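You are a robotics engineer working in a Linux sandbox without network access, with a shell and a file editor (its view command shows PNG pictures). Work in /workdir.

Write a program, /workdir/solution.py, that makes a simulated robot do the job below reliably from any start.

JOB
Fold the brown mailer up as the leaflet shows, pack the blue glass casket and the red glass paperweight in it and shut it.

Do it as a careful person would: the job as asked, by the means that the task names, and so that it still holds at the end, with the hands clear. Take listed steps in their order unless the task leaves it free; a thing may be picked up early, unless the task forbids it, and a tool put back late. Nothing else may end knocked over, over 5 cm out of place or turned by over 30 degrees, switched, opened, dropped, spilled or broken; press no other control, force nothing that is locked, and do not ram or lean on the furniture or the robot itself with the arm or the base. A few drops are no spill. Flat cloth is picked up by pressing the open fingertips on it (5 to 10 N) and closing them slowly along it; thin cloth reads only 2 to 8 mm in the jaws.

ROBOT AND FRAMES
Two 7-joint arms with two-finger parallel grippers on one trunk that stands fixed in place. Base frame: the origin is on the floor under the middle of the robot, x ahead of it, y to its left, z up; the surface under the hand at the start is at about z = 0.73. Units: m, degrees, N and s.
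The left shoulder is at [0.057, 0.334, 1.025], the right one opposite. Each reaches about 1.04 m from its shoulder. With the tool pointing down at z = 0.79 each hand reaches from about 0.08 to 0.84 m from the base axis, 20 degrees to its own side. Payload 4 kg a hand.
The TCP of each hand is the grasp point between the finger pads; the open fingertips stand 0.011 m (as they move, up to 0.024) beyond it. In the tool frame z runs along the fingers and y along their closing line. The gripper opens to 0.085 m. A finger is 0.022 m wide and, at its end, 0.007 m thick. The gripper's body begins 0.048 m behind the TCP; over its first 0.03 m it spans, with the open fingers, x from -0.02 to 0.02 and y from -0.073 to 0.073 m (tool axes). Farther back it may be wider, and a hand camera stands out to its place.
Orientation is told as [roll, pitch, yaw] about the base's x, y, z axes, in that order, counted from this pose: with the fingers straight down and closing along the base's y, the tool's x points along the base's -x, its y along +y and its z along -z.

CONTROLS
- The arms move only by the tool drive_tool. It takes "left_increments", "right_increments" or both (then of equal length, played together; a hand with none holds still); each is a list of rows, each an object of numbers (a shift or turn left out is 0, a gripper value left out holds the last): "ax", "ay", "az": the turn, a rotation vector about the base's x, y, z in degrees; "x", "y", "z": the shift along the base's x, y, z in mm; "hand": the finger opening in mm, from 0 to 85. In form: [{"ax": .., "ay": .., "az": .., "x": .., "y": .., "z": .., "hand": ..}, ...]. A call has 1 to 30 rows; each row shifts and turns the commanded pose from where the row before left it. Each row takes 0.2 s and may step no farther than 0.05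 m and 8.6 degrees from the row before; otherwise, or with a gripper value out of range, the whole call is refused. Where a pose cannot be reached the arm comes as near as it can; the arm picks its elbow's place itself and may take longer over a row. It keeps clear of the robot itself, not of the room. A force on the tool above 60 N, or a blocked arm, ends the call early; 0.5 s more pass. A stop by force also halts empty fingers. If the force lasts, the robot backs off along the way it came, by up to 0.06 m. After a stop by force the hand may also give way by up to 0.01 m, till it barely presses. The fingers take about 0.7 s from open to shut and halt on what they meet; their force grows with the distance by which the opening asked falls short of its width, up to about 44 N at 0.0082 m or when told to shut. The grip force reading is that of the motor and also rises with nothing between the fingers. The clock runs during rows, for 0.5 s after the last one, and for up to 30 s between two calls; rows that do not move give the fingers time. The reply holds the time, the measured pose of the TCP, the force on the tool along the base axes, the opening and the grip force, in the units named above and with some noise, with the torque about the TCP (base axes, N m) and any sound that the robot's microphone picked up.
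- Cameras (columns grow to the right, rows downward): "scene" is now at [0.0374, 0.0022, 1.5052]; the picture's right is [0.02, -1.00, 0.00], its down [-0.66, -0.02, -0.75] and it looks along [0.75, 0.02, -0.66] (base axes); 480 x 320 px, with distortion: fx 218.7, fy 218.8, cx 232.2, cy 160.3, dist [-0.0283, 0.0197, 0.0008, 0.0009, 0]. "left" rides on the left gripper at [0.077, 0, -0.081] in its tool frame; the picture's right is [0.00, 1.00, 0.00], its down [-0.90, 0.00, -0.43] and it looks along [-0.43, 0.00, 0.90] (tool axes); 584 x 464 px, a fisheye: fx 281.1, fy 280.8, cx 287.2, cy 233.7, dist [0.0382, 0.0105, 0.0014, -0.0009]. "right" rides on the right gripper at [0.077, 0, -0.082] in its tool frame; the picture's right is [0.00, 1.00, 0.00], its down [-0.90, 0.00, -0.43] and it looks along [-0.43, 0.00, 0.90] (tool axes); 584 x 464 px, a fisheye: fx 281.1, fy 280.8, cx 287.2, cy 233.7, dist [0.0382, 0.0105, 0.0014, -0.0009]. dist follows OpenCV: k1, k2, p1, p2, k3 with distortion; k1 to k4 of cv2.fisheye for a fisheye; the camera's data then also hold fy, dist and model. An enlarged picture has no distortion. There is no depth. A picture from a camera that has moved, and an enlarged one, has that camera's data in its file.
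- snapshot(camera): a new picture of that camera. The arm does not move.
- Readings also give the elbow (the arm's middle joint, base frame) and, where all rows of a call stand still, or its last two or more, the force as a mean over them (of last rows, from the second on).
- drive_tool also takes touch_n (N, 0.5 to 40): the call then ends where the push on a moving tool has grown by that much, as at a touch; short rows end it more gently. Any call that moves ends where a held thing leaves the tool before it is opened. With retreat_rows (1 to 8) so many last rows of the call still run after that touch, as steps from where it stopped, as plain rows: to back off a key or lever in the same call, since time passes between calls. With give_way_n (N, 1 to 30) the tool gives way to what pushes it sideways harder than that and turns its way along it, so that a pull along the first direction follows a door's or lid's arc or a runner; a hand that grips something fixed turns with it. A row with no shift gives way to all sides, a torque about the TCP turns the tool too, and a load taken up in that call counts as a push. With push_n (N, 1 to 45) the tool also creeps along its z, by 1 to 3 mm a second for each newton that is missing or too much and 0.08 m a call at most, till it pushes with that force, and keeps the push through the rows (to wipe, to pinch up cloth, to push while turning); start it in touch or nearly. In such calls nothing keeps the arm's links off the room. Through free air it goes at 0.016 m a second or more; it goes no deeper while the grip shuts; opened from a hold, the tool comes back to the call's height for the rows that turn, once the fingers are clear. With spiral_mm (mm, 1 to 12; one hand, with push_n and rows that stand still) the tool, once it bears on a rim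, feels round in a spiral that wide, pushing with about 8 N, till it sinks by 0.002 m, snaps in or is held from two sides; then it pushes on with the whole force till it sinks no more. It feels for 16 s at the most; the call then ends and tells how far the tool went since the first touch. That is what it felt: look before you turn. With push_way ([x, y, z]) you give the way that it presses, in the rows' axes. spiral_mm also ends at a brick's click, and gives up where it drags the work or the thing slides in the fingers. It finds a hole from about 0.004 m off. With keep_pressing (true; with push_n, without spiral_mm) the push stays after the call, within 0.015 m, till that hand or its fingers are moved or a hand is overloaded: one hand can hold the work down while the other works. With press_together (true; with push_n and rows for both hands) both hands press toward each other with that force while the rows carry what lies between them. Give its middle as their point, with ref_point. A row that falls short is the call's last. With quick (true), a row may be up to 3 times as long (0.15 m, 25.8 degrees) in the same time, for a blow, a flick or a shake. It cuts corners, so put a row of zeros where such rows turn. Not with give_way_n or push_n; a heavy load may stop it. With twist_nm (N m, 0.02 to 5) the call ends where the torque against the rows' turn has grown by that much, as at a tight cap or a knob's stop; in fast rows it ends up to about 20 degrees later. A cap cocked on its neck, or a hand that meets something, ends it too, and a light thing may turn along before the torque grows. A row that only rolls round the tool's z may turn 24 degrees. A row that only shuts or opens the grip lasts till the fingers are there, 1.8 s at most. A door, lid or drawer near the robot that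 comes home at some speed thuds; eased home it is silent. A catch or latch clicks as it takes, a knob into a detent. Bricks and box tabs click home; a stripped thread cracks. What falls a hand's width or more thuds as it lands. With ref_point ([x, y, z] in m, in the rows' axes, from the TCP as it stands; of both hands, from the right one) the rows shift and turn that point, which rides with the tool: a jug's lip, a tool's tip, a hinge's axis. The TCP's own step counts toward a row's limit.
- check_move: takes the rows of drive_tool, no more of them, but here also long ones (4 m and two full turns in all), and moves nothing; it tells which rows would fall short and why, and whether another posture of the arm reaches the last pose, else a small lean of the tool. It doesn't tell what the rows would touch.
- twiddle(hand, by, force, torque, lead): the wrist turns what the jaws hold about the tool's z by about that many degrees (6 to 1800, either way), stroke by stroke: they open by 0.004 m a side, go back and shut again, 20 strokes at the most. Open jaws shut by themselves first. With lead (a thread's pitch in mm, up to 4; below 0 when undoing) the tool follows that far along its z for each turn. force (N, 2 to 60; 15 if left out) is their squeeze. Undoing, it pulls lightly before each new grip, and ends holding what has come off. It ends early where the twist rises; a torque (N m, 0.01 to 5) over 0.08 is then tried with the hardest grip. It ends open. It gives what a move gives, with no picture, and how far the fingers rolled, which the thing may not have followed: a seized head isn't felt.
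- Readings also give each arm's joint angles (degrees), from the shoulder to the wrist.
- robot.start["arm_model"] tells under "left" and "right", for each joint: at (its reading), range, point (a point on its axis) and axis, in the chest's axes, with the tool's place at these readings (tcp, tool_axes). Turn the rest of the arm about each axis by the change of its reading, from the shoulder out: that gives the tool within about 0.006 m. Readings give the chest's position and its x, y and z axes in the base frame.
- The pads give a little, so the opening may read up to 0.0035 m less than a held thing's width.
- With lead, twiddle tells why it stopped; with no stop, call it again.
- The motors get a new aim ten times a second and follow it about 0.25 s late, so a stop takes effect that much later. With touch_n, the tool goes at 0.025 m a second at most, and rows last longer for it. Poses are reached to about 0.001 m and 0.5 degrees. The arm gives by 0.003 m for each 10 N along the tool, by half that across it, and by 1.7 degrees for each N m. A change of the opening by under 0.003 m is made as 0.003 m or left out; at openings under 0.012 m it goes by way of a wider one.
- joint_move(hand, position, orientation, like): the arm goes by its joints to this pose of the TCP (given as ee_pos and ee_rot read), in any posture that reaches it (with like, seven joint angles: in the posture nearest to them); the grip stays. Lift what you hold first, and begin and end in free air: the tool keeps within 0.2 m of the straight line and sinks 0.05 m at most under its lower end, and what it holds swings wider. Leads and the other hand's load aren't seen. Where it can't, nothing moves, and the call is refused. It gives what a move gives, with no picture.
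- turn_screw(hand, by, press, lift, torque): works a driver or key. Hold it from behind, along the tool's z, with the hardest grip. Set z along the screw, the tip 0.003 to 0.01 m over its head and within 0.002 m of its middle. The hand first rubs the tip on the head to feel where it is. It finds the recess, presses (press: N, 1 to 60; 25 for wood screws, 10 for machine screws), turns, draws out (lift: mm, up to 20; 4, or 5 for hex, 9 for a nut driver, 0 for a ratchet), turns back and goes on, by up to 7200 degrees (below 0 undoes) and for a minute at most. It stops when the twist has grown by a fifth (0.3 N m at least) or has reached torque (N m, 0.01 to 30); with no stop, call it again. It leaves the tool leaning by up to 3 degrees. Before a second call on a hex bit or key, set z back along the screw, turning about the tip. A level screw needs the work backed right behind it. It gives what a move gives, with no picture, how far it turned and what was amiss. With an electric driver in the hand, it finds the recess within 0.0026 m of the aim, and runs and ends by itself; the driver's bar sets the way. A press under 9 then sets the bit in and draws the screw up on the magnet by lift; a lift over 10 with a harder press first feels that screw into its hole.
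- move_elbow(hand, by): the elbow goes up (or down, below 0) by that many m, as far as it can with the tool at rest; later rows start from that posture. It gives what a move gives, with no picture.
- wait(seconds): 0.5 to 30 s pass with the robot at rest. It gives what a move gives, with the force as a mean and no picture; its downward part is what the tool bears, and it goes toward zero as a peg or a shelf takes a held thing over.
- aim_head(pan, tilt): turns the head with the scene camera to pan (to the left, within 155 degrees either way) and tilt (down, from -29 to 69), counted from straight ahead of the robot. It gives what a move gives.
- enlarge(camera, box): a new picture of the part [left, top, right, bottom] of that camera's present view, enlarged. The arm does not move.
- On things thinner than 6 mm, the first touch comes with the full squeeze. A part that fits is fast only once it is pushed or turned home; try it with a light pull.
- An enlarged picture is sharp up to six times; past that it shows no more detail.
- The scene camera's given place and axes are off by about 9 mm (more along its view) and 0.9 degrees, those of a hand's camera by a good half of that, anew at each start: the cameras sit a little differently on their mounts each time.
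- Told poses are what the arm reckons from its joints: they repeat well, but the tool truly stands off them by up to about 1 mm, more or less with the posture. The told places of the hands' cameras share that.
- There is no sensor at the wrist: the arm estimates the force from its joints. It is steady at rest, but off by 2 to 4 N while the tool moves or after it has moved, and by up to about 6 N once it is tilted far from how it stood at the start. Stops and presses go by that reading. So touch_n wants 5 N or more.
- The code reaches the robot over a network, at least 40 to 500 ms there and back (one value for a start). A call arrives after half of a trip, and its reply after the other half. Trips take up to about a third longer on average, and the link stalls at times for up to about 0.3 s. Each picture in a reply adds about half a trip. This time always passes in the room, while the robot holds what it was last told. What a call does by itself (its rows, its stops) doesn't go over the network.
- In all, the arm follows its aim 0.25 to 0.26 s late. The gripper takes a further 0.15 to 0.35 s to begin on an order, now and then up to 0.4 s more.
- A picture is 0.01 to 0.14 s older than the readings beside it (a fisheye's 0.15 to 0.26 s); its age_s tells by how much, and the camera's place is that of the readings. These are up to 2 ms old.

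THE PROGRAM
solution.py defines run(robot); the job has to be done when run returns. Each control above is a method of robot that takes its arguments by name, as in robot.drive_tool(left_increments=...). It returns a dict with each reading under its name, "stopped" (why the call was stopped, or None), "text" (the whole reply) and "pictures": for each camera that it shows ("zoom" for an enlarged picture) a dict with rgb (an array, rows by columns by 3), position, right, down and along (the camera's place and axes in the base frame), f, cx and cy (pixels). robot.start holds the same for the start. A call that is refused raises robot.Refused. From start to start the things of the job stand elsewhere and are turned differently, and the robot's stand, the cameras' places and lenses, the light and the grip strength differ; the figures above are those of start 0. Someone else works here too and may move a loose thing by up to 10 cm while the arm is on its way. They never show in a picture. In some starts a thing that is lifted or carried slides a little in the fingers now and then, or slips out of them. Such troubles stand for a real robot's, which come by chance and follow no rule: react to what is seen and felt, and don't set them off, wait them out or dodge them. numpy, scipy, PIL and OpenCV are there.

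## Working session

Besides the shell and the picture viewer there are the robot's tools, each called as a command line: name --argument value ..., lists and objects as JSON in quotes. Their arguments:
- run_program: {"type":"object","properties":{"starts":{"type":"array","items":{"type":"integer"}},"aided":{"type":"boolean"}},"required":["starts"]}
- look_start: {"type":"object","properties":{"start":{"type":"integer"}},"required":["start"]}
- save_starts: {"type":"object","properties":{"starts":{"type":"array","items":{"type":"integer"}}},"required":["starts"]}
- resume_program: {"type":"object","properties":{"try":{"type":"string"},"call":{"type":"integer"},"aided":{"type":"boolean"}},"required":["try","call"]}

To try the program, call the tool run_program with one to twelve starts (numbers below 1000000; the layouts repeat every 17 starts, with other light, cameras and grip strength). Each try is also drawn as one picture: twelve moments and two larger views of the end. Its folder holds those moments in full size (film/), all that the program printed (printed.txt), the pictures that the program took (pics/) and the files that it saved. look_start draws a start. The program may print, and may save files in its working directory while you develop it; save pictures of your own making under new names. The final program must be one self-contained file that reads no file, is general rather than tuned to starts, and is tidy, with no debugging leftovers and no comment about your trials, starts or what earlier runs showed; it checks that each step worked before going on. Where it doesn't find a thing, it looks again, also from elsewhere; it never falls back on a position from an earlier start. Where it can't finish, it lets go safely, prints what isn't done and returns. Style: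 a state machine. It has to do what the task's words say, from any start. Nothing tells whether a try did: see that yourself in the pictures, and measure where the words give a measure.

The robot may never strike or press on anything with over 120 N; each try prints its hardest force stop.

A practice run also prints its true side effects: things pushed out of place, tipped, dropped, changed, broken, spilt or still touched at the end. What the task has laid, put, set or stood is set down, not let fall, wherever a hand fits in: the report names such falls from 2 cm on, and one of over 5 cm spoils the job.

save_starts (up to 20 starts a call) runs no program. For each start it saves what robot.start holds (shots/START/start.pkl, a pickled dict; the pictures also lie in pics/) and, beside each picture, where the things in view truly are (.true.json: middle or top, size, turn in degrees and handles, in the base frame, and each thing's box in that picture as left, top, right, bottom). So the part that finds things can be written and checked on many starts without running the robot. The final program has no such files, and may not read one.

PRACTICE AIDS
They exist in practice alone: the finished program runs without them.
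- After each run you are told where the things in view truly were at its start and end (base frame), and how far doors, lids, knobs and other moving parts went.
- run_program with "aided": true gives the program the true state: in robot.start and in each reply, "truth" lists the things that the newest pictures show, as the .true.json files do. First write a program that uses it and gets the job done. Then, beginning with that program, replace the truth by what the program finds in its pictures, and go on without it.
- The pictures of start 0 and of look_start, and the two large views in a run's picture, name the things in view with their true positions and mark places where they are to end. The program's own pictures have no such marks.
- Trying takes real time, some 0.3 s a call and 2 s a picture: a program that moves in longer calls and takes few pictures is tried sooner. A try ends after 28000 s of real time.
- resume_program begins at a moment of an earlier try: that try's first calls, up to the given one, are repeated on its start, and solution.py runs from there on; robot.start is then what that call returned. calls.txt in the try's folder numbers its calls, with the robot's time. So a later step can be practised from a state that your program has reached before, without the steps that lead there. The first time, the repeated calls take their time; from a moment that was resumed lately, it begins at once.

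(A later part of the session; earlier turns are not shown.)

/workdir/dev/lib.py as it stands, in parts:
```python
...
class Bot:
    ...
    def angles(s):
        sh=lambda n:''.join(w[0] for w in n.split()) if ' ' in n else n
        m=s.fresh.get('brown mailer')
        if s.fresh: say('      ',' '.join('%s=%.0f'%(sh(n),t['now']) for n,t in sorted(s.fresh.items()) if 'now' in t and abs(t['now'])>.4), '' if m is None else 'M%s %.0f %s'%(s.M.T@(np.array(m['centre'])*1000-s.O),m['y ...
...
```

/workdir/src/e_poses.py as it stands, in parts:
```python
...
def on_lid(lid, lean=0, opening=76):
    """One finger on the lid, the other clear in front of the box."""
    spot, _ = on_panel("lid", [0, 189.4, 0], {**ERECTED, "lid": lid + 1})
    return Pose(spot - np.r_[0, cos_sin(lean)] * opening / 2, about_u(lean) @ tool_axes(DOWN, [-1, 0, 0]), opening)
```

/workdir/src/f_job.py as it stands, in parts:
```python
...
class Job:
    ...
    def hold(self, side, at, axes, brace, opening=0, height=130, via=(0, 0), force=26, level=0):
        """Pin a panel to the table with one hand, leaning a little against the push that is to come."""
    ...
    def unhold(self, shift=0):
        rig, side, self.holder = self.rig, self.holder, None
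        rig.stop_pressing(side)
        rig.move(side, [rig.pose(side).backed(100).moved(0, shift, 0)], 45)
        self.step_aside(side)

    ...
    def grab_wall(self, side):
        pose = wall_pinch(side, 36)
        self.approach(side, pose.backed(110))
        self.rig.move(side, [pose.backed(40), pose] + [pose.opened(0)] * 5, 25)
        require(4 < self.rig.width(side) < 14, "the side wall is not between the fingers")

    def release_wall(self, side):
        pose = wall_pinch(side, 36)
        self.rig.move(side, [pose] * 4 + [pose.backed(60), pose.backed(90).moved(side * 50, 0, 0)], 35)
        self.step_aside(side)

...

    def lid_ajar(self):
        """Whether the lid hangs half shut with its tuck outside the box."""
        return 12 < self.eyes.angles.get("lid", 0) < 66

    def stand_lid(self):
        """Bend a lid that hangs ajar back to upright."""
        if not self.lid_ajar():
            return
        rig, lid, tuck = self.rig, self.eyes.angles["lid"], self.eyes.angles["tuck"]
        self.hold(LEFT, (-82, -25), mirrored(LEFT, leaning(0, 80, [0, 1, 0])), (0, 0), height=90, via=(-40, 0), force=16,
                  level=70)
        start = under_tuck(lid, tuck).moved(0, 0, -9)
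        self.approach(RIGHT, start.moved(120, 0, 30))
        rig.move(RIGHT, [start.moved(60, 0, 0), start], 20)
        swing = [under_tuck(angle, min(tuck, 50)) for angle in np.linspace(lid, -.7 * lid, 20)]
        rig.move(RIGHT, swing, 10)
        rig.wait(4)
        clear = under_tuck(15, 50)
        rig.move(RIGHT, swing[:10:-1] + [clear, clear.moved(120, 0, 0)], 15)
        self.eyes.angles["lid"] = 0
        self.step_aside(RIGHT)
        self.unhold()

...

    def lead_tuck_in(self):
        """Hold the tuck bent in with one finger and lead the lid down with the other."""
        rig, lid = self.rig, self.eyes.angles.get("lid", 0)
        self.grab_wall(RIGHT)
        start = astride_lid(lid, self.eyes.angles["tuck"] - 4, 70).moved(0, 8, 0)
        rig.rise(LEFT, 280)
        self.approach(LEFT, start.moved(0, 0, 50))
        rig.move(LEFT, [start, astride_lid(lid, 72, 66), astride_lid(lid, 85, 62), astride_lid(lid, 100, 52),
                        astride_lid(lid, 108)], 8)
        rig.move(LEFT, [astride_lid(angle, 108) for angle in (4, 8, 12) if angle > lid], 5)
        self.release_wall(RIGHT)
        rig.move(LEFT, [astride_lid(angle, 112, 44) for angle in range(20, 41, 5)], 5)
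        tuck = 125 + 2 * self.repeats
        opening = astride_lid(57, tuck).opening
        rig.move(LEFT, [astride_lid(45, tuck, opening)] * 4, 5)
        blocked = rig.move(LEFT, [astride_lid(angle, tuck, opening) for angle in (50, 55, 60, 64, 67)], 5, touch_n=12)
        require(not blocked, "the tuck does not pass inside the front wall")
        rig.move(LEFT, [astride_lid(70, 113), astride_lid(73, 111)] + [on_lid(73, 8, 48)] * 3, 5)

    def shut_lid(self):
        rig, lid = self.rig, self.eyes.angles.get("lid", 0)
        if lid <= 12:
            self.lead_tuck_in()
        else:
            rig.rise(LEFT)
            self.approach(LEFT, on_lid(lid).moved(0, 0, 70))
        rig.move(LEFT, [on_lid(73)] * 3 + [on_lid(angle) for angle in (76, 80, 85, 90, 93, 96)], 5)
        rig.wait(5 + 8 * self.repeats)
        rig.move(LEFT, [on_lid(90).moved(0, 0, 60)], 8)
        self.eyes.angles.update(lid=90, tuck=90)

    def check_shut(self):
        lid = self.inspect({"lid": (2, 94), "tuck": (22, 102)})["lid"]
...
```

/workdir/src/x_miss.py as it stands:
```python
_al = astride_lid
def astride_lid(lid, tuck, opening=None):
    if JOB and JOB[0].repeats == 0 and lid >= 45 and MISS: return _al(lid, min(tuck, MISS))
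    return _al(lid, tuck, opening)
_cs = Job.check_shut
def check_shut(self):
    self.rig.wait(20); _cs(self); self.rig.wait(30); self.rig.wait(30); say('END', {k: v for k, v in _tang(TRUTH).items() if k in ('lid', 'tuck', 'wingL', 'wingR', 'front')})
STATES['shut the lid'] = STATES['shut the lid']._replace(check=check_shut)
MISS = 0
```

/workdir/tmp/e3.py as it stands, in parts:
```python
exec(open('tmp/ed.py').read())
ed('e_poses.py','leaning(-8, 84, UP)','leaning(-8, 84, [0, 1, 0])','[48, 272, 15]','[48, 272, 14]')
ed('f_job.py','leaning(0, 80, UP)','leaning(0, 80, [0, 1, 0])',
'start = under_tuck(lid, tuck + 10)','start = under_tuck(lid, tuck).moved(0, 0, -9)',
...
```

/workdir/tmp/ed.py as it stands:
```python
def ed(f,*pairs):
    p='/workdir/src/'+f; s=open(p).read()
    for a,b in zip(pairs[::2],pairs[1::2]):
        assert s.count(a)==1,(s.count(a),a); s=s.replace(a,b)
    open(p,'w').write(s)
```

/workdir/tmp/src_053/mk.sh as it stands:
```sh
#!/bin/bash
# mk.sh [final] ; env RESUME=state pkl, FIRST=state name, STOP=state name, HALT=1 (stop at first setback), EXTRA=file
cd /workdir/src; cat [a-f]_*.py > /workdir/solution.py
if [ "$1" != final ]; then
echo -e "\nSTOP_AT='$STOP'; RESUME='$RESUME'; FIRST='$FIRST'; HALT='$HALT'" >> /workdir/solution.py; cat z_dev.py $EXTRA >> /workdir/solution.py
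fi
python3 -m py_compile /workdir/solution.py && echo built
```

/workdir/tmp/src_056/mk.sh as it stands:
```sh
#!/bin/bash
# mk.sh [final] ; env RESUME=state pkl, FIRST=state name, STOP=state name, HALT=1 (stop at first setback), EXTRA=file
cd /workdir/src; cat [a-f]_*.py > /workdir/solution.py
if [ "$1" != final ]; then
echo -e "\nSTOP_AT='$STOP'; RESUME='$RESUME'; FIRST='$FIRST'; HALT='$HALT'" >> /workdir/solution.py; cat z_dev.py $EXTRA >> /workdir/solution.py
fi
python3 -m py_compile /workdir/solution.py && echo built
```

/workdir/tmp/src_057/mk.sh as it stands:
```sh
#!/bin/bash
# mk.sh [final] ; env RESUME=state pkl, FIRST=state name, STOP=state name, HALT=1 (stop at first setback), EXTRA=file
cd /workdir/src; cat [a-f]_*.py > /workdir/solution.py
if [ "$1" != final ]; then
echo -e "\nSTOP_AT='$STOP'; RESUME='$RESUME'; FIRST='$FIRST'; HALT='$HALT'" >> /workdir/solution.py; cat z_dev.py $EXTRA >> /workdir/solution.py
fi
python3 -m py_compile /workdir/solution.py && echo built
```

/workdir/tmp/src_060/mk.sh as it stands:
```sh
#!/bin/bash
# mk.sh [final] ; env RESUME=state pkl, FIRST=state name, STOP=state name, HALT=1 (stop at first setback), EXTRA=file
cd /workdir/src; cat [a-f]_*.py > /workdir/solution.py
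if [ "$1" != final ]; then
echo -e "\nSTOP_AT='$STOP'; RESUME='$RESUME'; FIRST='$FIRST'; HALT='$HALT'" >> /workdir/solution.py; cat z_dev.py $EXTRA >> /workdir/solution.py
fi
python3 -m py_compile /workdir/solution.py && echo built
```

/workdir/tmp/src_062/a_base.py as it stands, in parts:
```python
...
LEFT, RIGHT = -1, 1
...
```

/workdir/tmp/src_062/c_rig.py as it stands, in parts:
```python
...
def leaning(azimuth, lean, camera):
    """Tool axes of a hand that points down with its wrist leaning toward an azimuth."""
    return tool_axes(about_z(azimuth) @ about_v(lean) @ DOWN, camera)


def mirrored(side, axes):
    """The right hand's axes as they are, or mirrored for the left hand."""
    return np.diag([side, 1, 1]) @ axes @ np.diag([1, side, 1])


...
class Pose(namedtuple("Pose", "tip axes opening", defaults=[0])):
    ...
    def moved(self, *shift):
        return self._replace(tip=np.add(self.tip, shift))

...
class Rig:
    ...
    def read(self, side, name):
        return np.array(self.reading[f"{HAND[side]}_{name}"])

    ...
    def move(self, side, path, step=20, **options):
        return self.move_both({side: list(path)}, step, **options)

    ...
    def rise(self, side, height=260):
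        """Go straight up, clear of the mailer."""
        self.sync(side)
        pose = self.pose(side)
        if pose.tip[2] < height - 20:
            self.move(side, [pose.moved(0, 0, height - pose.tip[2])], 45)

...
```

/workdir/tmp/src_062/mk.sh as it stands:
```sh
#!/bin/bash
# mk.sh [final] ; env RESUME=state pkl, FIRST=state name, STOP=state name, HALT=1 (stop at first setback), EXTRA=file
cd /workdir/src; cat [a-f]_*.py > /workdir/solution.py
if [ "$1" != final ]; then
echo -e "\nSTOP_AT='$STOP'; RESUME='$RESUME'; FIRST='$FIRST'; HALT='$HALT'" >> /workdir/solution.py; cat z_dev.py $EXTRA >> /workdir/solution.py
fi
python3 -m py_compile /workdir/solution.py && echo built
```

```bash
cd /workdir && cut -c1-200 runs/064_start110/log.txt
```

```text
STATE shut the lid call 617 try 1
  grab_wall:1184 1309 r[177 -54 158] F[2 -3 -1] w37 e95 q-38/26/48/85 ba=89 beR=90 fr=90 feR=90 iR=89 oR=90 tL=91 tR=90 tu=53 wL=86 wR=86
  grab_wall:1184 1312 r[87 -61 152] F[0 -4 0] w37 e2 q-37/49/52/97 
  grab_wall:1184 1313 ELBOW r[86 -61 153] F[0 -3 1] w37 e2 q-18/35/44/107 
SEE 1 grab_wall:1184 at [487.  164.6 -81.8] moved [ 1.6 -0.3 -0.9] err [ 0.  -1.4 -0.8] n=254 q=0.86 
  grab_wall:1185 1318 r[85 -24 47] F[1 -4 0] w10 e1 q-11/42/32/101 iL=88
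  lead_tuck_in:1748 1319 l[-299 -77 280] F[2 1 0] w0 e1 q23/0/60/12 
  lead_tuck_in:1749 1323 l[0 68 260] F[1 0 2] w70 e1 q16/-8/76/-108 
SEE 2 lead_tuck_in:1749 at [487.7 164.6 -80.8] moved [ 0.7 -0.   1. ] err [-0.3 -0.4  1.2] n=257 q=0.91 
  lead_tuck_in:1750 1329 l[0 39 169] F[1 -2 4] w43 e1 q15/-9/61/-109 li=4 tu=104
  lead_tuck_in:1752 1331 l[0 20 159] F[1 0 3] w43 e1 q15/-9/58/-110 ba=91 li=13
  release_wall:1190 1334 r[135 -55 133] F[1 -3 0] w37 e0 q-17/38/37/109 
  release_wall:1191 1340 r[226 -51 156] F[0 -4 0] w37 e15 q16/-20/51/-17 beL=90
  release_wall:1191 1343 r[241 -51 160] F[1 -3 0] w36 e1 q35/-32/60/-80 
  release_wall:1191 1344 ELBOW r[241 -50 160] F[0 -3 -1] w37 e1 q28/-28/58/-83 
  lead_tuck_in:1754 1347 l[0 -11 125] F[1 0 6] w44 e2 q19/-3/34/-120 feL=90 li=37 tu=112 wR=88
  lead_tuck_in:1757 1349 l[1 -11 115] F[1 -3 8] w41 e3 q20/-2/29/-122 li=43 tu=120 wL=88
  lead_tuck_in:1758 1351 l[1 -20 91] F[3 0 6] w41 e2 q26/0/15/-129 li=64 tu=117
  lead_tuck_in:1760 1353 l[0 -28 86] F[1 0 1] w47 e0 q14/-5/31/-119 li=72 tu=103
  shut_lid:1769 1356 l[1 -44 67] F[0 0 7] w78 e3 q10/-9/36/-114 li=91 oL=90 tu=88
  shut_lid:1770 1362 
  shut_lid:1771 1365 l[1 -45 132] F[1 0 0] w76 e1 q11/-7/47/-116 
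  check_shut:1956 1385 
  check_shut:1775 1386 l[0 -45 215] F[1 1 -1] w76 e1 q12/-5/61/-118 
  check_shut:1775 1390 l[-20 -71 215] F[2 0 1] w76 e1 q-2/8/48/-43 
  check_shut:1775 1394 l[-300 -71 215] F[2 0 0] w76 e1 q18/-4/45/18 
SEE 3 check_shut:1775 at [486.3 163.5 -80.1] moved [-1.4 -1.1  0.7] err [-2.7 -1.5 -0.1] n=262 q=0.82 li=94/91 tu=84/88
  check_shut:1956 1426 
  check_shut:1956 1456 
END {'wingR': 89.1, 'tuck': 88.3, 'lid': 91.3, 'front': 89.3, 'wingL': 89.1}
  withdraw:1218 1457 l[-301 -66 260] F[0 0 -1] w76 e1 q18/-2/54/15 
  withdraw:1218 1460 JM l[-386 -20 256] F[2 0 1] w76 e97 q-22/6/67/24 
  withdraw:1218 1462 r[254 -52 239] F[1 -3 -1] w37 e1 q30/-23/70/-87 
  withdraw:1218 1462 r[254 -53 260] F[1 -3 -1] w37 e1 q30/-22/73/-88 
  withdraw:1218 1468 JM r[536 -202 247] F[0 -2 -1] w37 e317 q7/0/64/13 
PRINT The mailer is folded, packed and shut.
```

```bash
cd /workdir && sed -i 's/^MISS = 0/MISS = 104/' src/x_miss.py && RESUME=/workdir/runs/063_start110/state_617.pkl EXTRA=x_miss.py src/mk.sh
```

```text
built
```

resume_program --try "063_start110" --call 617 --aided true

```text
start 110: the program ran to its end; ended at 1408 s after 38 calls; force stops 0; side effects: none; picture: runs/065_start110/film.png
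truly, at the start (base frame, m): brown mailer middle [0.593, 0.281, 0.731], turned -57.0 degrees; blue glass casket middle [0.686, -0.049, 0.752], turned 11.0 degrees; brown mailer inside top [0.597, 0.283, 0.733], turned -57.0 degrees; red glass paperweight middle [0.695, -0.154, 0.75], turned -91.0 degrees; brown mailer left wall top middle [0.506, 0.414, 0.731], turned to 0.0 degrees (shut 90.0, open 0.0); brown mailer left outer wall middle [0.526, 0.383, 0.731], turned to -0.0 degrees (shut 90.0, open 0.0); brown mailer left inner wall middle [0.486, 0.445, 0.731], turned to 0.0 degrees (shut 90.0, open 0.0); brown mailer left front ear middle [0.459, 0.324, 0.731], turned to -0.0 degrees (shut 90.0, open 0.0); brown mailer left back ear middle [0.608, 0.422, 0.731], turned to 0.0 degrees (shut 90.0, open 0.0); brown mailer front wall middle [0.518, 0.231, 0.731], turned to 0.0 degrees (shut 90.0, open 0.0); brown mailer back wall middle [0.669, 0.33, 0.731], turned to -0.0 degrees (shut 90.0, open 0.0); brown mailer left lid wing middle [0.687, 0.464, 0.731], turned to 0.0 degrees (shut 90.0, open 0.0); brown mailer lid middle [0.744, 0.379, 0.731], turned to -0.0 degrees (shut 90.0, open 0.0); brown mailer right front ear middle [0.579, 0.14, 0.731], turned to -0.0 degrees (shut 90.0, open 0.0); brown mailer right outer wall middle [0.661, 0.178, 0.731], turned to -0.0 degrees (shut 90.0, open 0.0); brown mailer right back ear middle [0.728, 0.237, 0.731], turned to 0.0 degrees (shut 90.0, open 0.0)
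truly, at the end (base frame, m): brown mailer middle [0.494, 0.166, 0.731], turned -81.0 degrees; blue glass casket middle [0.493, 0.205, 0.745], turned 100.0 degrees; brown mailer inside top [0.498, 0.166, 0.733], turned -81.0 degrees; brown mailer left wall top middle [0.48, 0.25, 0.799], turned to 91.2 degrees (shut 90.0, open 0.0); brown mailer left lid wing middle [0.477, 0.242, 0.81], turned to 88.4 degrees (shut 90.0, open 0.0); brown mailer left outer wall middle [0.48, 0.253, 0.766], turned to 89.6 degrees (shut 90.0, open 0.0); brown mailer left front ear middle [0.45, 0.245, 0.764], turned to 89.5 degrees (shut 90.0, open 0.0); brown mailer left inner wall middle [0.481, 0.246, 0.766], turned to 88.2 degrees (shut 90.0, open 0.0); blue glass wheel middle [0.651, -0.516, 0.748], turned 90.0 degrees; brown mailer tuck flap middle [0.43, 0.155, 0.854], turned to 51.0 degrees (shut 90.0, open 0.0); kaleidoscope barrel middle [0.649, -0.652, 0.795], turned -82.0 degrees; brown mailer lid middle [0.504, 0.167, 0.831], turned to 54.0 degrees (shut 90.0, open 0.0)
truly, parts that move: brown mailer left wall top turns from 90 (shut) to 0 (open) degrees: 0 at the start, 0 to 91.4 on the way, 91.2 at the end; brown mailer left outer wall turns from 90 (shut) to 0 (open) degrees: -0 at the start, -0 to 89.6 on the way, 89.6 at the end; brown mailer left inner wall turns from 90 (shut) to 0 (open) degrees: 0 at the start, 0 to 88.2 on the way, 88.2 at the end; brown mailer left front ear turns from 90 (shut) to 0 (open) degrees: -0 at the start, -0 to 89.5 on the way, 89.5 at the end; brown mailer left back ear turns from 90 (shut) to 0 (open) degrees: 0 at the start, 0 to 0 on the way, 0 at the end; brown mailer front wall turns from 90 (shut) to 0 (open) degrees: 0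 at the start, 0 to 91.1 on the way, 91 at the end; brown mailer back wall turns from 90 (shut) to 0 (open) degrees: -0 at the start, -0 to 91.1 on the way, 91.1 at the end; brown mailer left lid wing turns from 90 (shut) to 0 (open) degrees: 0 at the start, 0 to 89 on the way, 88.4 at the end
crash
```

```bash
cd /workdir && cut -c1-200 runs/065_start110/log.txt | tail -32
```

```text
  release_wall:1191 1342 r[241 -51 160] F[0 -3 -2] w37 e1 q34/-31/60/-81 
  release_wall:1191 1344 ELBOW r[241 -51 160] F[1 -2 -2] w37 e2 q29/-29/59/-83 
  lead_tuck_in:1754 1346 l[0 -12 125] F[1 -1 5] w44 e2 q18/-3/34/-120 li=37 tu=110 wR=88
  lead_tuck_in:1757 1348 l[0 -19 121] F[0 1 4] w49 e2 q21/0/29/-125 li=41 tu=103 wL=88
  lead_tuck_in:1758 1351 l[0 -27 94] F[1 0 7] w51 e4 q27/3/15/-133 li=60 tu=100
  lead_tuck_in:1760 1353 l[0 -29 88] F[1 0 2] w49 e2 q13/-3/32/-121 li=71 tu=78 STOP stopped in row 6 (left hand): the held thing left the tool; the commanded pose is now the 
  lead_tuck_in:1760 1354 l[0 -28 87] F[1 -2 3] w49 e1 q13/-4/31/-120 
  shut_lid:1769 1358 l[0 -40 71] F[-2 2 12] w80 e7 q9/-8/35/-115 li=86 tu=51
  shut_lid:1770 1363 tu=49
  shut_lid:1771 1366 l[0 -45 131] F[2 0 0] w77 e0 q11/-6/47/-116 li=54 tu=51
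  check_shut:1956 1386 
  check_shut:1775 1388 l[0 -45 215] F[1 0 0] w76 e0 q12/-4/61/-118 
  check_shut:1775 1391 l[-19 -70 215] F[1 -1 0] w76 e1 q-1/8/48/-43 
  check_shut:1775 1395 l[-301 -71 216] F[2 -1 0] w76 e1 q19/-4/45/18 
SEE 3 check_shut:1775 at [489.8 164.5 -80.8] moved [ 2.3 -0.1  0. ] err [-4.2 -1.5  0.2] n=279 q=0.86 li=56/54 tu=49/51
FAIL shut the lid check_shut Setback('the lid did not stay shut')
PRINT shut the lid: the lid did not stay shut
  withdraw:1218 1397 l[-301 -73 260] F[2 -1 -1] w77 e1 q18/-2/54/15 
  withdraw:1218 1400 JM l[-385 -28 256] F[2 0 1] w76 e96 q-22/7/67/24 
  withdraw:1218 1401 r[255 -54 239] F[0 -3 -1] w37 e1 q31/-24/70/-87 
  withdraw:1218 1402 r[255 -54 260] F[0 -2 0] w37 e0 q32/-23/73/-88 
  withdraw:1218 1408 JM r[540 -199 247] F[0 -2 0] w37 e316 q6/0/64/13 feL=90
Traceback (most recent call last):
  File "solution.py", line 1946, in run
    try: _run(robot)
         ~~~~^^^^^^^
  File "solution.py", line 1830, in run
    while name and entered[name] < STATES[name].tries:
                                   ~~~~~~^^^^^^
KeyError: 'stand the lid up'

PRINT crash
```

```bash
cd /workdir && FIRST="stand the lid up" RESUME=/workdir/runs/063_start110/state_617.pkl EXTRA=x_miss.py src/mk.sh
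```

```text
built
```

resume_program --try "063_start110" --call 617 --aided true

```text
start 110: the program ran to its end; ended at 2071 s after 279 calls; force stops 0; side effects: none; picture: runs/066_start110/film.png
truly, at the start (base frame, m): brown mailer middle [0.593, 0.281, 0.731], turned -57.0 degrees; blue glass casket middle [0.686, -0.049, 0.752], turned 11.0 degrees; brown mailer inside top [0.597, 0.283, 0.733], turned -57.0 degrees; red glass paperweight middle [0.695, -0.154, 0.75], turned -91.0 degrees; brown mailer left wall top middle [0.506, 0.414, 0.731], turned to 0.0 degrees (shut 90.0, open 0.0); brown mailer left outer wall middle [0.526, 0.383, 0.731], turned to -0.0 degrees (shut 90.0, open 0.0); brown mailer left inner wall middle [0.486, 0.445, 0.731], turned to 0.0 degrees (shut 90.0, open 0.0); brown mailer left front ear middle [0.459, 0.324, 0.731], turned to -0.0 degrees (shut 90.0, open 0.0); brown mailer left back ear middle [0.608, 0.422, 0.731], turned to 0.0 degrees (shut 90.0, open 0.0); brown mailer front wall middle [0.518, 0.231, 0.731], turned to 0.0 degrees (shut 90.0, open 0.0); brown mailer back wall middle [0.669, 0.33, 0.731], turned to -0.0 degrees (shut 90.0, open 0.0); brown mailer left lid wing middle [0.687, 0.464, 0.731], turned to 0.0 degrees (shut 90.0, open 0.0); brown mailer lid middle [0.744, 0.379, 0.731], turned to -0.0 degrees (shut 90.0, open 0.0); brown mailer right front ear middle [0.579, 0.14, 0.731], turned to -0.0 degrees (shut 90.0, open 0.0); brown mailer right outer wall middle [0.661, 0.178, 0.731], turned to -0.0 degrees (shut 90.0, open 0.0); brown mailer right back ear middle [0.728, 0.237, 0.731], turned to 0.0 degrees (shut 90.0, open 0.0)
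truly, at the end (base frame, m): brown mailer middle [0.563, 0.176, 0.731], turned -76.0 degrees; blue glass casket middle [0.554, 0.218, 0.745], turned 104.0 degrees; brown mailer inside top [0.567, 0.177, 0.733], turned -76.0 degrees; red glass paperweight middle [0.571, 0.142, 0.743], turned 14.0 degrees; brown mailer left lid wing middle [0.58, 0.262, 0.856], turned to 86.4 degrees (shut 90.0, open 0.0); brown mailer left wall top middle [0.542, 0.259, 0.799], turned to 91.2 degrees (shut 90.0, open 0.0); brown mailer left outer wall middle [0.542, 0.262, 0.766], turned to 89.6 degrees (shut 90.0, open 0.0); blue glass wheel middle [0.651, -0.516, 0.748], turned 90.0 degrees; brown mailer left inner wall middle [0.543, 0.255, 0.766], turned to 88.1 degrees (shut 90.0, open 0.0); kaleidoscope barrel middle [0.649, -0.652, 0.795], turned -82.0 degrees; brown mailer tuck flap middle [0.607, 0.187, 0.93], turned to 51.1 degrees (shut 90.0, open 0.0); brown mailer lid middle [0.623, 0.191, 0.854], turned to -4.8 degrees (shut 90.0, open 0.0)
truly, parts that move: brown mailer left wall top turns from 90 (shut) to 0 (open) degrees: 0 at the start, 0 to 91.4 on the way, 91.2 at the end; brown mailer left outer wall turns from 90 (shut) to 0 (open) degrees: -0 at the start, -0 to 90.4 on the way, 89.6 at the end; brown mailer left inner wall turns from 90 (shut) to 0 (open) degrees: 0 at the start, 0 to 88.2 on the way, 88.1 at the end; brown mailer left front ear turns from 90 (shut) to 0 (open) degrees: -0 at the start, -0 to 90 on the way, 89.5 at the end; brown mailer left back ear turns from 90 (shut) to 0 (open) degrees: 0 at the start, 0 to 0 on the way, 0 at the end; brown mailer front wall turns from 90 (shut) to 0 (open) degrees: 0 at the start, 0 to 91.1 on the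 way, 90.6 at the end; brown mailer back wall turns from 90 (shut) to 0 (open) degrees: -0 at the start, -0 to 91.2 on the way, 89.3 at the end; brown mailer left lid wing turns from 90 (shut) to 0 (open) degrees: 0 at the start, 0 to 89.1 on the way, 86.4 at the end
Not done: shut the lid
```

```bash
cd /workdir && cut -c1-170 runs/066_start110/log.txt | grep -v "withdraw\|release_wall\|ELBOW" | sed -n '12,75p'
```

```text
  lead_tuck_in:1754 1348 l[1 -12 125] F[0 0 8] w44 e2 q19/-3/34/-120 li=37 tu=110 wR=88
  lead_tuck_in:1757 1349 l[1 -19 121] F[0 2 3] w49 e1 q21/-1/29/-124 li=41 tu=104 wL=88
  lead_tuck_in:1758 1352 l[1 -28 93] F[0 0 8] w50 e3 q27/2/15/-131 li=61 tu=100
  lead_tuck_in:1760 1354 l[0 -28 86] F[2 0 2] w49 e2 q18/-2/25/-124 li=71 tu=82 STOP stopped in row 4 (left hand): the held thing left the tool; the commanded pose is now
  lead_tuck_in:1760 1355 l[1 -28 87] F[2 0 4] w49 e1 q14/-4/31/-120 tu=75
  shut_lid:1769 1359 l[0 -40 71] F[0 4 12] w79 e7 q10/-9/35/-114 li=86 tu=51
  shut_lid:1770 1364 tu=49
  shut_lid:1771 1368 l[1 -45 129] F[1 -1 0] w76 e2 q12/-7/47/-116 li=58 tu=52
  check_shut:1956 1388 
  check_shut:1775 1390 l[2 -45 215] F[1 0 1] w76 e1 q13/-5/61/-118 
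  check_shut:1775 1394 l[-20 -71 215] F[1 -1 1] w76 e1 q0/8/48/-43 
  check_shut:1775 1398 l[-299 -70 215] F[1 0 0] w76 e1 q19/-4/45/17 
SEE 3 check_shut:1775 at [488.  164.8 -80.8] moved [ 1.   0.5 -0.1] err [-4.  -1.2  0.2] n=282 q=0.91 li=61/58 tu=50/52
FAIL shut the lid check_shut Setback('the lid did not stay shut')
PRINT shut the lid: the lid did not stay shut
STATE stand the lid up call 655 try 2
  hold:1128 1416 l[-122 -25 167] F[2 0 1] w0 e1 q-36/-38/65/56 
SEE 4 hold:1128 at [487.9 165.3 -80.7] moved [-0.1  0.5  0.1] err [-4.1 -0.7  0.3] n=534 q=0.87 
  hold:1129 1422 l[-82 -25 83] F[2 -1 0] w0 e0 q-13/-56/71/80 
  hold:1132 1425 l[-82 -25 75] F[-1 -2 16] w0 e8 q-13/-56/71/81 li=56
  hold:1132 1426 l[-83 -25 75] F[1 2 15] w0 e1 q-13/-56/71/81 
  stand_lid:1727 1430 r[168 -68 122] F[-1 -5 2] w0 e0 q-22/-77/63/85 
SEE 5 stand_lid:1727 at [490.9 165.4 -80.9] moved [ 3.   0.1 -0.2] err [-1.1 -0.6  0.1] n=394 q=0.69 
  stand_lid:1728 1436 r[47 -69 92] F[-1 -6 1] w0 e1 q-29/-93/55/95 
  stand_lid:1730 1443 r[48 63 199] F[-2 -6 -1] w0 e55 q-29/-81/57/60 ba=89 li=-14 tu=42 wL=86
  stand_lid:1730 1445 r[48 116 185] F[-1 -5 0] w0 e1 q-27/-77/60/51 li=-36
  stand_lid:1731 1450 
  stand_lid:1733 1455 r[168 -9 181] F[-1 -6 0] w0 e1 q-26/-74/64/69 li=-5 tu=51
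  stand_lid:1735 1460 r[240 -49 160] F[0 -3 0] w0 e1 q24/-26/58/-85 
  unhold:1137 1461 l[-82 -28 101] F[2 -1 0] w0 e8 q-13/-56/71/79 
  unhold:1138 1463 l[-180 -29 118] F[2 -2 0] w0 e1 q-9/-47/83/72 
  unhold:1139 1468 l[-241 -51 161] F[0 -1 1] w0 e1 q25/-21/53/-61 
  check_lid_up:1740 1471 l[-241 -51 215] F[2 0 0] w0 e0 q26/-16/63/-66 
  check_lid_up:1740 1475 l[-20 -70 215] F[1 0 1] w0 e0 q0/7/50/-41 
  check_lid_up:1740 1480 l[-299 -70 215] F[2 -2 1] w0 e1 q21/-4/47/17 
SEE 6 check_lid_up:1740 at [491.  165.1 -80.6] moved [ 0.1 -0.3  0.4] err [-1.  -0.9  0.4] n=350 q=0.97 li=-3/-5 tu=51/51
STATE shut the lid call 685 try 2
  grab_wall:1184 1487 r[176 -54 157] F[0 -2 -1] w36 e94 q-29/19/46/91 
  grab_wall:1184 1491 r[87 -61 152] F[1 -4 1] w36 e2 q-29/43/48/102 
SEE 7 grab_wall:1184 at [491.8 164.3 -81.3] moved [ 0.7 -0.8 -0.8] err [-0.2 -1.7 -0.3] n=285 q=0.86 
  grab_wall:1185 1497 r[85 -24 49] F[0 -3 1] w10 e1 q-16/47/35/99 iR=91
  lead_tuck_in:1748 1499 l[-300 -72 279] F[2 0 0] w0 e1 q20/-1/60/13 
  lead_tuck_in:1749 1504 l[-1 77 264] F[0 0 2] w71 e1 q14/-7/78/-110 
SEE 8 lead_tuck_in:1749 at [492.7 164.5 -79.8] moved [0.9 0.2 1.5] err [0.7 0.5 1.2] n=235 q=0.81 
  lead_tuck_in:1750 1509 l[1 44 171] F[3 -1 3] w42 e1 q13/-8/62/-110 li=7 tu=102
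  lead_tuck_in:1752 1511 l[0 19 158] F[0 -1 2] w42 e1 q13/-8/58/-112 li=22
  lead_tuck_in:1754 1528 l[0 -12 123] F[3 -2 3] w42 e0 q17/-3/34/-121 li=50 tu=94 wL=88
  lead_tuck_in:1757 1529 l[0 -8 113] F[2 -3 3] w40 e1 q19/-1/29/-123 li=55 tu=88
  lead_tuck_in:1758 1533 l[1 -19 88] F[-1 -1 3] w39 e1 q25/2/15/-131 ba=91 li=72 tu=73
  lead_tuck_in:1760 1535 l[1 -27 86] F[1 -2 1] w48 e1 q13/-4/31/-120 li=76 tu=64
  shut_lid:1769 1539 l[2 -40 71] F[0 4 12] w80 e7 q8/-7/36/-117 li=87 tu=48
  shut_lid:1770 1553 tu=44
  shut_lid:1771 1555 l[1 -45 131] F[0 -1 -1] w77 e1 q9/-6/47/-118 li=57 tu=52
  check_shut:1956 1576 
  check_shut:1775 1577 l[1 -45 215] F[1 0 0] w77 e0 q11/-4/62/-119 
  check_shut:1775 1581 l[-19 -70 215] F[0 -1 0] w77 e1 q-3/9/49/-44 
  check_shut:1775 1586 l[-299 -69 215] F[1 -1 0] w77 e1 q16/-4/44/16 
SEE 9 check_shut:1775 at [508.7 167.2 -79.8] moved [16.1  2.7 -0. ] err [-4.3 -0.8  0.2] n=285 q=0.87 li=59/57 tu=50/52
SEE 10 check_shut:1775 at [508.7 167.2 -79.8] moved [-0. -0.  0.] err [-4.3 -0.8  0.2] n=286 q=0.87 li=59/57 tu=50/52
FAIL shut the lid check_shut Setback('the lid did not stay shut')
PRINT shut the lid: the lid did not stay shut
STATE stand the lid up call 722 try 3
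  hold:1128 1604 l[-122 -25 167] F[1 0 1] w0 e1 q-37/-39/64/55 
SEE 11 hold:1128 at [509.  167.6 -79.9] moved [ 0.3  0.4 -0.1] err [-4.  -0.4  0.1] n=535 q=0.85 
```

```bash
cd /workdir && cat > tmp/e4.py <<'E'
exec(open('tmp/ed.py').read())
ed('f_job.py','''        self.hold(LEFT, (-82, -25), mirrored(LEFT, leaning(0, 80, [0, 1, 0])), (0, 0), height=90, via=(-40, 0), force=16,
                  level=70)
''','''        self.hold_rim(LEFT)
''','''    def lid_ajar(self):''','''    def hold_rim(self, side):
        """Press on a side wall's top from outside, where the lid and its wing pass clear of the fingers."""
        self.hold(side, (side * 84, -25), mirrored(side, leaning(0, 80, [0, 1, 0])), (0, 0), height=90,
                  via=(side * 40, 0), force=18, level=70)

    def lid_ajar(self):''',
'''        rig, lid = self.rig, self.eyes.angles.get("lid", 0)
        self.grab_wall(RIGHT)
''','''        rig, lid = self.rig, self.eyes.angles.get("lid", 0)
        self.hold_rim(RIGHT)
''','''        rig.move(LEFT, [astride_lid(angle, 108) for angle in (4, 8, 12) if angle > lid], 5)
        self.release_wall(RIGHT)
        rig.move(LEFT, [astride_lid(angle, 112, 44) for angle in range(20, 41, 5)], 5)
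        tuck = 125 + 2 * self.repeats
''','''        rig.move(LEFT, [astride_lid(angle, 112, 44) for angle in range(5, 41, 5) if angle > lid], 5)
        tuck = 123 + 3 * self.repeats
''','''[on_lid(73, 8, 48)] * 3, 5)
''','''[on_lid(73, 8, 48)] * 3, 5)
''','''        if lid <= 12:
            self.lead_tuck_in()
        else:
            rig.rise(LEFT)
''','''        self.hold_rim(RIGHT)
        rig.rise(LEFT, 280)
        if lid <= 12:
            self.lead_tuck_in(lid)
        else:
''','''        rig, lid = self.rig, self.eyes.angles.get("lid", 0)
        self.hold_rim(RIGHT)
        start = astride_lid(lid, self.eyes.angles["tuck"] - 4, 70).moved(0, 8, 0)
        rig.rise(LEFT, 280)
''','''        rig, start = self.rig, astride_lid(lid, self.eyes.angles["tuck"] - 4, 70).moved(0, 8, 0)
''','def lead_tuck_in(self):','def lead_tuck_in(self, lid):',
'''        self.eyes.angles.update(lid=90, tuck=90)
''','''        self.eyes.angles.update(lid=90, tuck=90)
        self.unhold()
''')
E
python3 tmp/e4.py; sed -n '/def hold_rim/,/^# ----/p' src/f_job.py; FIRST="stand the lid up" RESUME=/workdir/runs/063_start110/state_617.pkl EXTRA=x_miss.py src/mk.sh
```

```text
    def hold_rim(self, side):
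        """Press on a side wall's top from outside, where the lid and its wing pass clear of the fingers."""
        self.hold(side, (side * 84, -25), mirrored(side, leaning(0, 80, [0, 1, 0])), (0, 0), height=90,
                  via=(side * 40, 0), force=18, level=70)

    def lid_ajar(self):
        """Whether the lid hangs half shut with its tuck outside the box."""
        return 12 < self.eyes.angles.get("lid", 0) < 66

    def stand_lid(self):
        """Bend a lid that hangs ajar back to upright."""
        if not self.lid_ajar():
            return
        rig, lid, tuck = self.rig, self.eyes.angles["lid"], self.eyes.angles["tuck"]
        self.hold_rim(LEFT)
        start = under_tuck(lid, tuck).moved(0, 0, -9)
        self.approach(RIGHT, start.moved(120, 0, 30))
        rig.move(RIGHT, [start.moved(60, 0, 0), start], 20)
        swing = [under_tuck(angle, min(tuck, 50)) for angle in np.linspace(lid, -.7 * lid, 20)]
        rig.move(RIGHT, swing, 10)
        rig.wait(4)
        clear = under_tuck(15, 50)
        rig.move(RIGHT, swing[:10:-1] + [clear, clear.moved(120, 0, 0)], 15)
        self.eyes.angles["lid"] = 0
        self.step_aside(RIGHT)
        self.unhold()

    def check_lid_up(self):
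        if self.repeats:
            self.inspect({"lid": (-18, 94), "tuck": (22, 102)})
        require(not self.lid_ajar(), "the lid hangs ajar")

    def lead_tuck_in(self, lid):
        """Hold the tuck bent in with one finger and lead the lid down with the other."""
        rig, start = self.rig, astride_lid(lid, self.eyes.angles["tuck"] - 4, 70).moved(0, 8, 0)
        self.approach(LEFT, start.moved(0, 0, 50))
        rig.move(LEFT, [start, astride_lid(lid, 72, 66), astride_lid(lid, 85, 62), astride_lid(lid, 100, 52),
                        astride_lid(lid, 108)], 8)
        rig.move(LEFT, [astride_lid(angle, 112, 44) for angle in range(5, 41, 5) if angle > lid], 5)
        tuck = 123 + 3 * self.repeats
        opening = astride_lid(57, tuck).opening
        rig.move(LEFT, [astride_lid(45, tuck, opening)] * 4, 5)
        blocked = rig.move(LEFT, [astride_lid(angle, tuck, opening) for angle in (50, 55, 60, 64, 67)], 5, touch_n=12)
        require(not blocked, "the tuck does not pass inside the front wall")
        rig.move(LEFT, [astride_lid(70, 113), astride_lid(73, 111)] + [on_lid(73, 8, 48)] * 3, 5)

    def shut_lid(self):
        rig, lid = self.rig, self.eyes.angles.get("lid", 0)
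        self.hold_rim(RIGHT)
        rig.rise(LEFT, 280)
        if lid <= 12:
            self.lead_tuck_in(lid)
        else:
            self.approach(LEFT, on_lid(lid).moved(0, 0, 70))
        rig.move(LEFT, [on_lid(73)] * 3 + [on_lid(angle) for angle in (76, 80, 85, 90, 93, 96)], 5)
        rig.wait(5 + 8 * self.repeats)
        rig.move(LEFT, [on_lid(90).moved(0, 0, 60)], 8)
        self.eyes.angles.update(lid=90, tuck=90)
        self.unhold()

    def check_shut(self):
        lid = self.inspect({"lid": (2, 94), "tuck": (22, 102)})["lid"]
        require(lid >= 85, "the lid did not stay shut", "stand the lid up")


# ---------------------------------------------------------------- the state machine
built
```

resume_program --try "063_start110" --call 617 --aided true

```text
start 110: the program ran to its end; ended at 1634 s after 105 calls; force stops 0; side effects: none; picture: runs/067_start110/film.png
truly, at the start (base frame, m): brown mailer middle [0.593, 0.281, 0.731], turned -57.0 degrees; blue glass casket middle [0.686, -0.049, 0.752], turned 11.0 degrees; brown mailer inside top [0.597, 0.283, 0.733], turned -57.0 degrees; red glass paperweight middle [0.695, -0.154, 0.75], turned -91.0 degrees; brown mailer left wall top middle [0.506, 0.414, 0.731], turned to 0.0 degrees (shut 90.0, open 0.0); brown mailer left outer wall middle [0.526, 0.383, 0.731], turned to -0.0 degrees (shut 90.0, open 0.0); brown mailer left inner wall middle [0.486, 0.445, 0.731], turned to 0.0 degrees (shut 90.0, open 0.0); brown mailer left front ear middle [0.459, 0.324, 0.731], turned to -0.0 degrees (shut 90.0, open 0.0); brown mailer left back ear middle [0.608, 0.422, 0.731], turned to 0.0 degrees (shut 90.0, open 0.0); brown mailer front wall middle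 [0.518, 0.231, 0.731], turned to 0.0 degrees (shut 90.0, open 0.0); brown mailer back wall middle [0.669, 0.33, 0.731], turned to -0.0 degrees (shut 90.0, open 0.0); brown mailer left lid wing middle [0.687, 0.464, 0.731], turned to 0.0 degrees (shut 90.0, open 0.0); brown mailer lid middle [0.744, 0.379, 0.731], turned to -0.0 degrees (shut 90.0, open 0.0); brown mailer right front ear middle [0.579, 0.14, 0.731], turned to -0.0 degrees (shut 90.0, open 0.0); brown mailer right outer wall middle [0.661, 0.178, 0.731], turned to -0.0 degrees (shut 90.0, open 0.0); brown mailer right back ear middle [0.728, 0.237, 0.731], turned to 0.0 degrees (shut 90.0, open 0.0)
truly, at the end (base frame, m): brown mailer middle [0.485, 0.168, 0.731], turned -82.0 degrees; brown mailer inside top [0.489, 0.168, 0.733], turned -82.0 degrees; brown mailer left wall top middle [0.473, 0.252, 0.799], turned to 91.0 degrees (shut 90.0, open 0.0); brown mailer left outer wall middle [0.472, 0.255, 0.766], turned to 89.6 degrees (shut 90.0, open 0.0); brown mailer left front ear middle [0.442, 0.247, 0.764], turned to 89.5 degrees (shut 90.0, open 0.0); brown mailer left lid wing middle [0.475, 0.244, 0.772], turned to 89.1 degrees (shut 90.0, open 0.0); brown mailer left inner wall middle [0.473, 0.248, 0.766], turned to 88.4 degrees (shut 90.0, open 0.0); blue glass wheel middle [0.651, -0.516, 0.748], turned 90.0 degrees; kaleidoscope barrel middle [0.649, -0.652, 0.795], turned -82.0 degrees; brown mailer lid middle [0.485, 0.168, 0.797], turned to 91.3 degrees (shut 90.0, open 0.0); brown mailer front wall middle [0.429, 0.159, 0.765], turned to 89.3 degrees (shut 90.0, open 0.0); brown mailer tuck flap middle [0.432, 0.16, 0.764], turned to 88.4 degrees (shut 90.0, open 0.0)
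truly, parts that move: brown mailer left wall top turns from 90 (shut) to 0 (open) degrees: 0 at the start, 0 to 91.4 on the way, 91 at the end; brown mailer left outer wall turns from 90 (shut) to 0 (open) degrees: -0 at the start, -0 to 90.4 on the way, 89.6 at the end; brown mailer left inner wall turns from 90 (shut) to 0 (open) degrees: 0 at the start, 0 to 88.4 on the way, 88.4 at the end; brown mailer left front ear turns from 90 (shut) to 0 (open) degrees: -0 at the start, -0 to 90 on the way, 89.5 at the end; brown mailer left back ear turns from 90 (shut) to 0 (open) degrees: 0 at the start, 0 to 0 on the way, 0 at the end; brown mailer front wall turns from 90 (shut) to 0 (open) degrees: 0 at the start, 0 to 89.6 on the way, 89.3 at the end; brown mailer back wall turns from 90 (shut) to 0 (open) degrees: -0 at the start, -0 to 91.1 on the way, 91.1 at the end; brown mailer left lid wing turns from 90 (shut) to 0 (open) degrees: 0 at the start, 0 to 89.1 on the way, 89.1 at the end
The mailer is folded, packed and shut.
```

```bash
cd /workdir && cut -c1-170 runs/067_start110/log.txt | grep -v "withdraw\|release_wall\|ELBOW\|check_\|stand_lid"
```

```text
STATE stand the lid up call 617 try 1
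STATE shut the lid call 617 try 1
  hold:1128 1307 r[125 -24 167] F[-2 -5 0] w0 e1 q-42/-56/50/55 ba=89 beR=90 fr=90 feR=90 iR=89 oR=90 tL=91 tR=90 tu=53 wL=86 wR=86
SEE 1 hold:1128 at [486.2 165.7 -80.8] moved [0.8 0.8 0.1] err [-0.8 -0.3  0.2] n=221 q=0.86 
  hold:1129 1313 r[85 -25 83] F[-3 -5 -1] w0 e1 q-2/-87/78/74 iL=88
  hold:1132 1315 r[83 -25 76] F[1 -8 18] w0 e8 q-2/-87/79/75 
  hold:1132 1317 r[84 -26 76] F[-1 3 17] w0 e1 q-3/-87/78/77 
  shut_lid:1764 1318 l[-299 -71 280] F[1 -1 0] w0 e0 q23/0/60/12 
  lead_tuck_in:1750 1322 l[1 68 259] F[1 -1 0] w70 e1 q16/-8/77/-110 
SEE 2 lead_tuck_in:1750 at [486.1 165.3 -80.8] moved [-0.1 -0.4  0. ] err [ 0.1 -0.7  0.2] n=333 q=0.93 
  lead_tuck_in:1751 1328 l[0 38 169] F[2 -1 5] w42 e1 q15/-9/61/-109 li=4 tu=104
  lead_tuck_in:1753 1332 l[0 -11 125] F[1 1 5] w46 e2 q19/-3/34/-120 ba=91 li=36 tu=112 wR=88
  lead_tuck_in:1756 1334 l[0 -19 121] F[2 0 4] w48 e1 q21/-1/29/-123 li=41 tu=104 wL=88
  lead_tuck_in:1757 1337 l[1 -26 99] F[1 -1 4] w48 e9 q27/2/16/-132 li=56 tu=107 STOP stopped in row 9 (left hand): the force on the tool changed by as much as was asked;
FAIL shut the lid shut_lid Setback('the tuck does not pass inside the front wall')
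PRINT shut the lid: the tuck does not pass inside the front wall
  let_go:1204 1338 l[0 -27 96] F[1 -2 2] w71 e1 q26/1/15/-130 tu=96
  let_go:1200 1352 r[84 -25 97] F[-2 -6 0] w0 e11 q-3/-87/77/74 
PRINT shut the lid: the lid did not stay shut
STATE stand the lid up call 651 try 2
  hold:1128 1398 l[-124 -25 167] F[2 0 0] w0 e1 q-36/-37/65/56 
SEE 4 hold:1128 at [482.8 165.9 -81.5] moved [ 0.4  0.4 -0.2] err [-3.2 -1.1 -0.5] n=493 q=0.85 
  hold:1129 1404 l[-84 -25 82] F[2 0 -1] w0 e1 q-9/-57/75/81 feL=90
  hold:1132 1407 l[-83 -25 74] F[0 -1 18] w0 e9 q-9/-57/75/82 
  hold:1132 1408 l[-83 -25 74] F[-1 1 18] w0 e0 q-9/-57/75/82 
  unhold:1137 1440 l[-83 -27 99] F[1 -1 -1] w0 e8 q-9/-57/75/80 
  unhold:1138 1441 l[-183 -27 116] F[2 -1 -1] w0 e2 q-5/-48/86/74 
  unhold:1139 1446 l[-240 -50 160] F[2 0 0] w0 e0 q29/-22/53/-58 
STATE shut the lid call 682 try 2
  hold:1128 1464 r[124 -26 168] F[-2 -5 0] w0 e1 q-44/-54/48/54 
SEE 7 hold:1128 at [486.  165.8 -81.1] moved [ 0.4  0.2 -0.1] err [-0.  -0.2 -0.1] n=217 q=0.85 
  hold:1129 1469 r[84 -25 84] F[-1 -7 -1] w0 e1 q-13/-80/68/73 
  hold:1132 1472 r[83 -25 76] F[1 -8 18] w0 e7 q-14/-80/69/75 
  hold:1132 1474 r[84 -25 76] F[-3 2 17] w0 e1 q-14/-81/69/76 
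  shut_lid:1764 1475 l[-300 -70 281] F[2 -1 0] w0 e1 q24/0/60/14 
  lead_tuck_in:1750 1479 l[0 74 262] F[1 -1 0] w70 e1 q18/-9/77/-108 
SEE 8 lead_tuck_in:1750 at [486.  165.6 -80.5] moved [ 0.  -0.2  0.6] err [-0.  -0.4  1.5] n=304 q=0.87 
  lead_tuck_in:1751 1485 l[1 40 169] F[3 -1 3] w42 e1 q17/-10/61/-108 li=5 tu=104 wR=86
  lead_tuck_in:1753 1489 l[0 -12 124] F[0 0 5] w45 e1 q21/-4/34/-119 ba=91 li=37 tu=111 wR=89
  lead_tuck_in:1756 1491 l[1 -11 115] F[1 -2 3] w40 e3 q23/-3/28/-121 li=42 tu=124 wL=88 STOP stopped in row 4 (left hand): the held thing left the tool; the commanded po
  lead_tuck_in:1756 1492 l[0 -8 114] F[2 -2 4] w40 e1 q22/-3/28/-121 tu=127
  lead_tuck_in:1757 1494 l[0 -18 90] F[1 -3 8] w41 e2 q28/-1/15/-128 li=62
  lead_tuck_in:1759 1497 l[0 -25 88] F[0 -1 4] w47 e3 q16/-6/31/-118 li=68 tu=112
  shut_lid:1769 1500 l[0 -41 67] F[0 0 8] w78 e4 q12/-11/35/-112 li=91 tu=88
  shut_lid:1770 1514 
  shut_lid:1771 1517 l[1 -44 129] F[0 0 1] w76 e3 q14/-9/47/-114 
  unhold:1137 1518 r[83 -26 97] F[-2 -5 -1] w0 e12 q-14/-80/68/73 
  unhold:1138 1520 r[181 -28 114] F[-1 -5 1] w0 e1 q-10/-71/75/69 
  unhold:1139 1526 r[241 -49 160] F[0 -2 0] w0 e2 q38/-34/61/-78 
END {'wingR': 88.6, 'tuck': 88.4, 'lid': 91.3, 'front': 89.3, 'wingL': 89.1}
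PRINT The mailer is folded, packed and shut.
```

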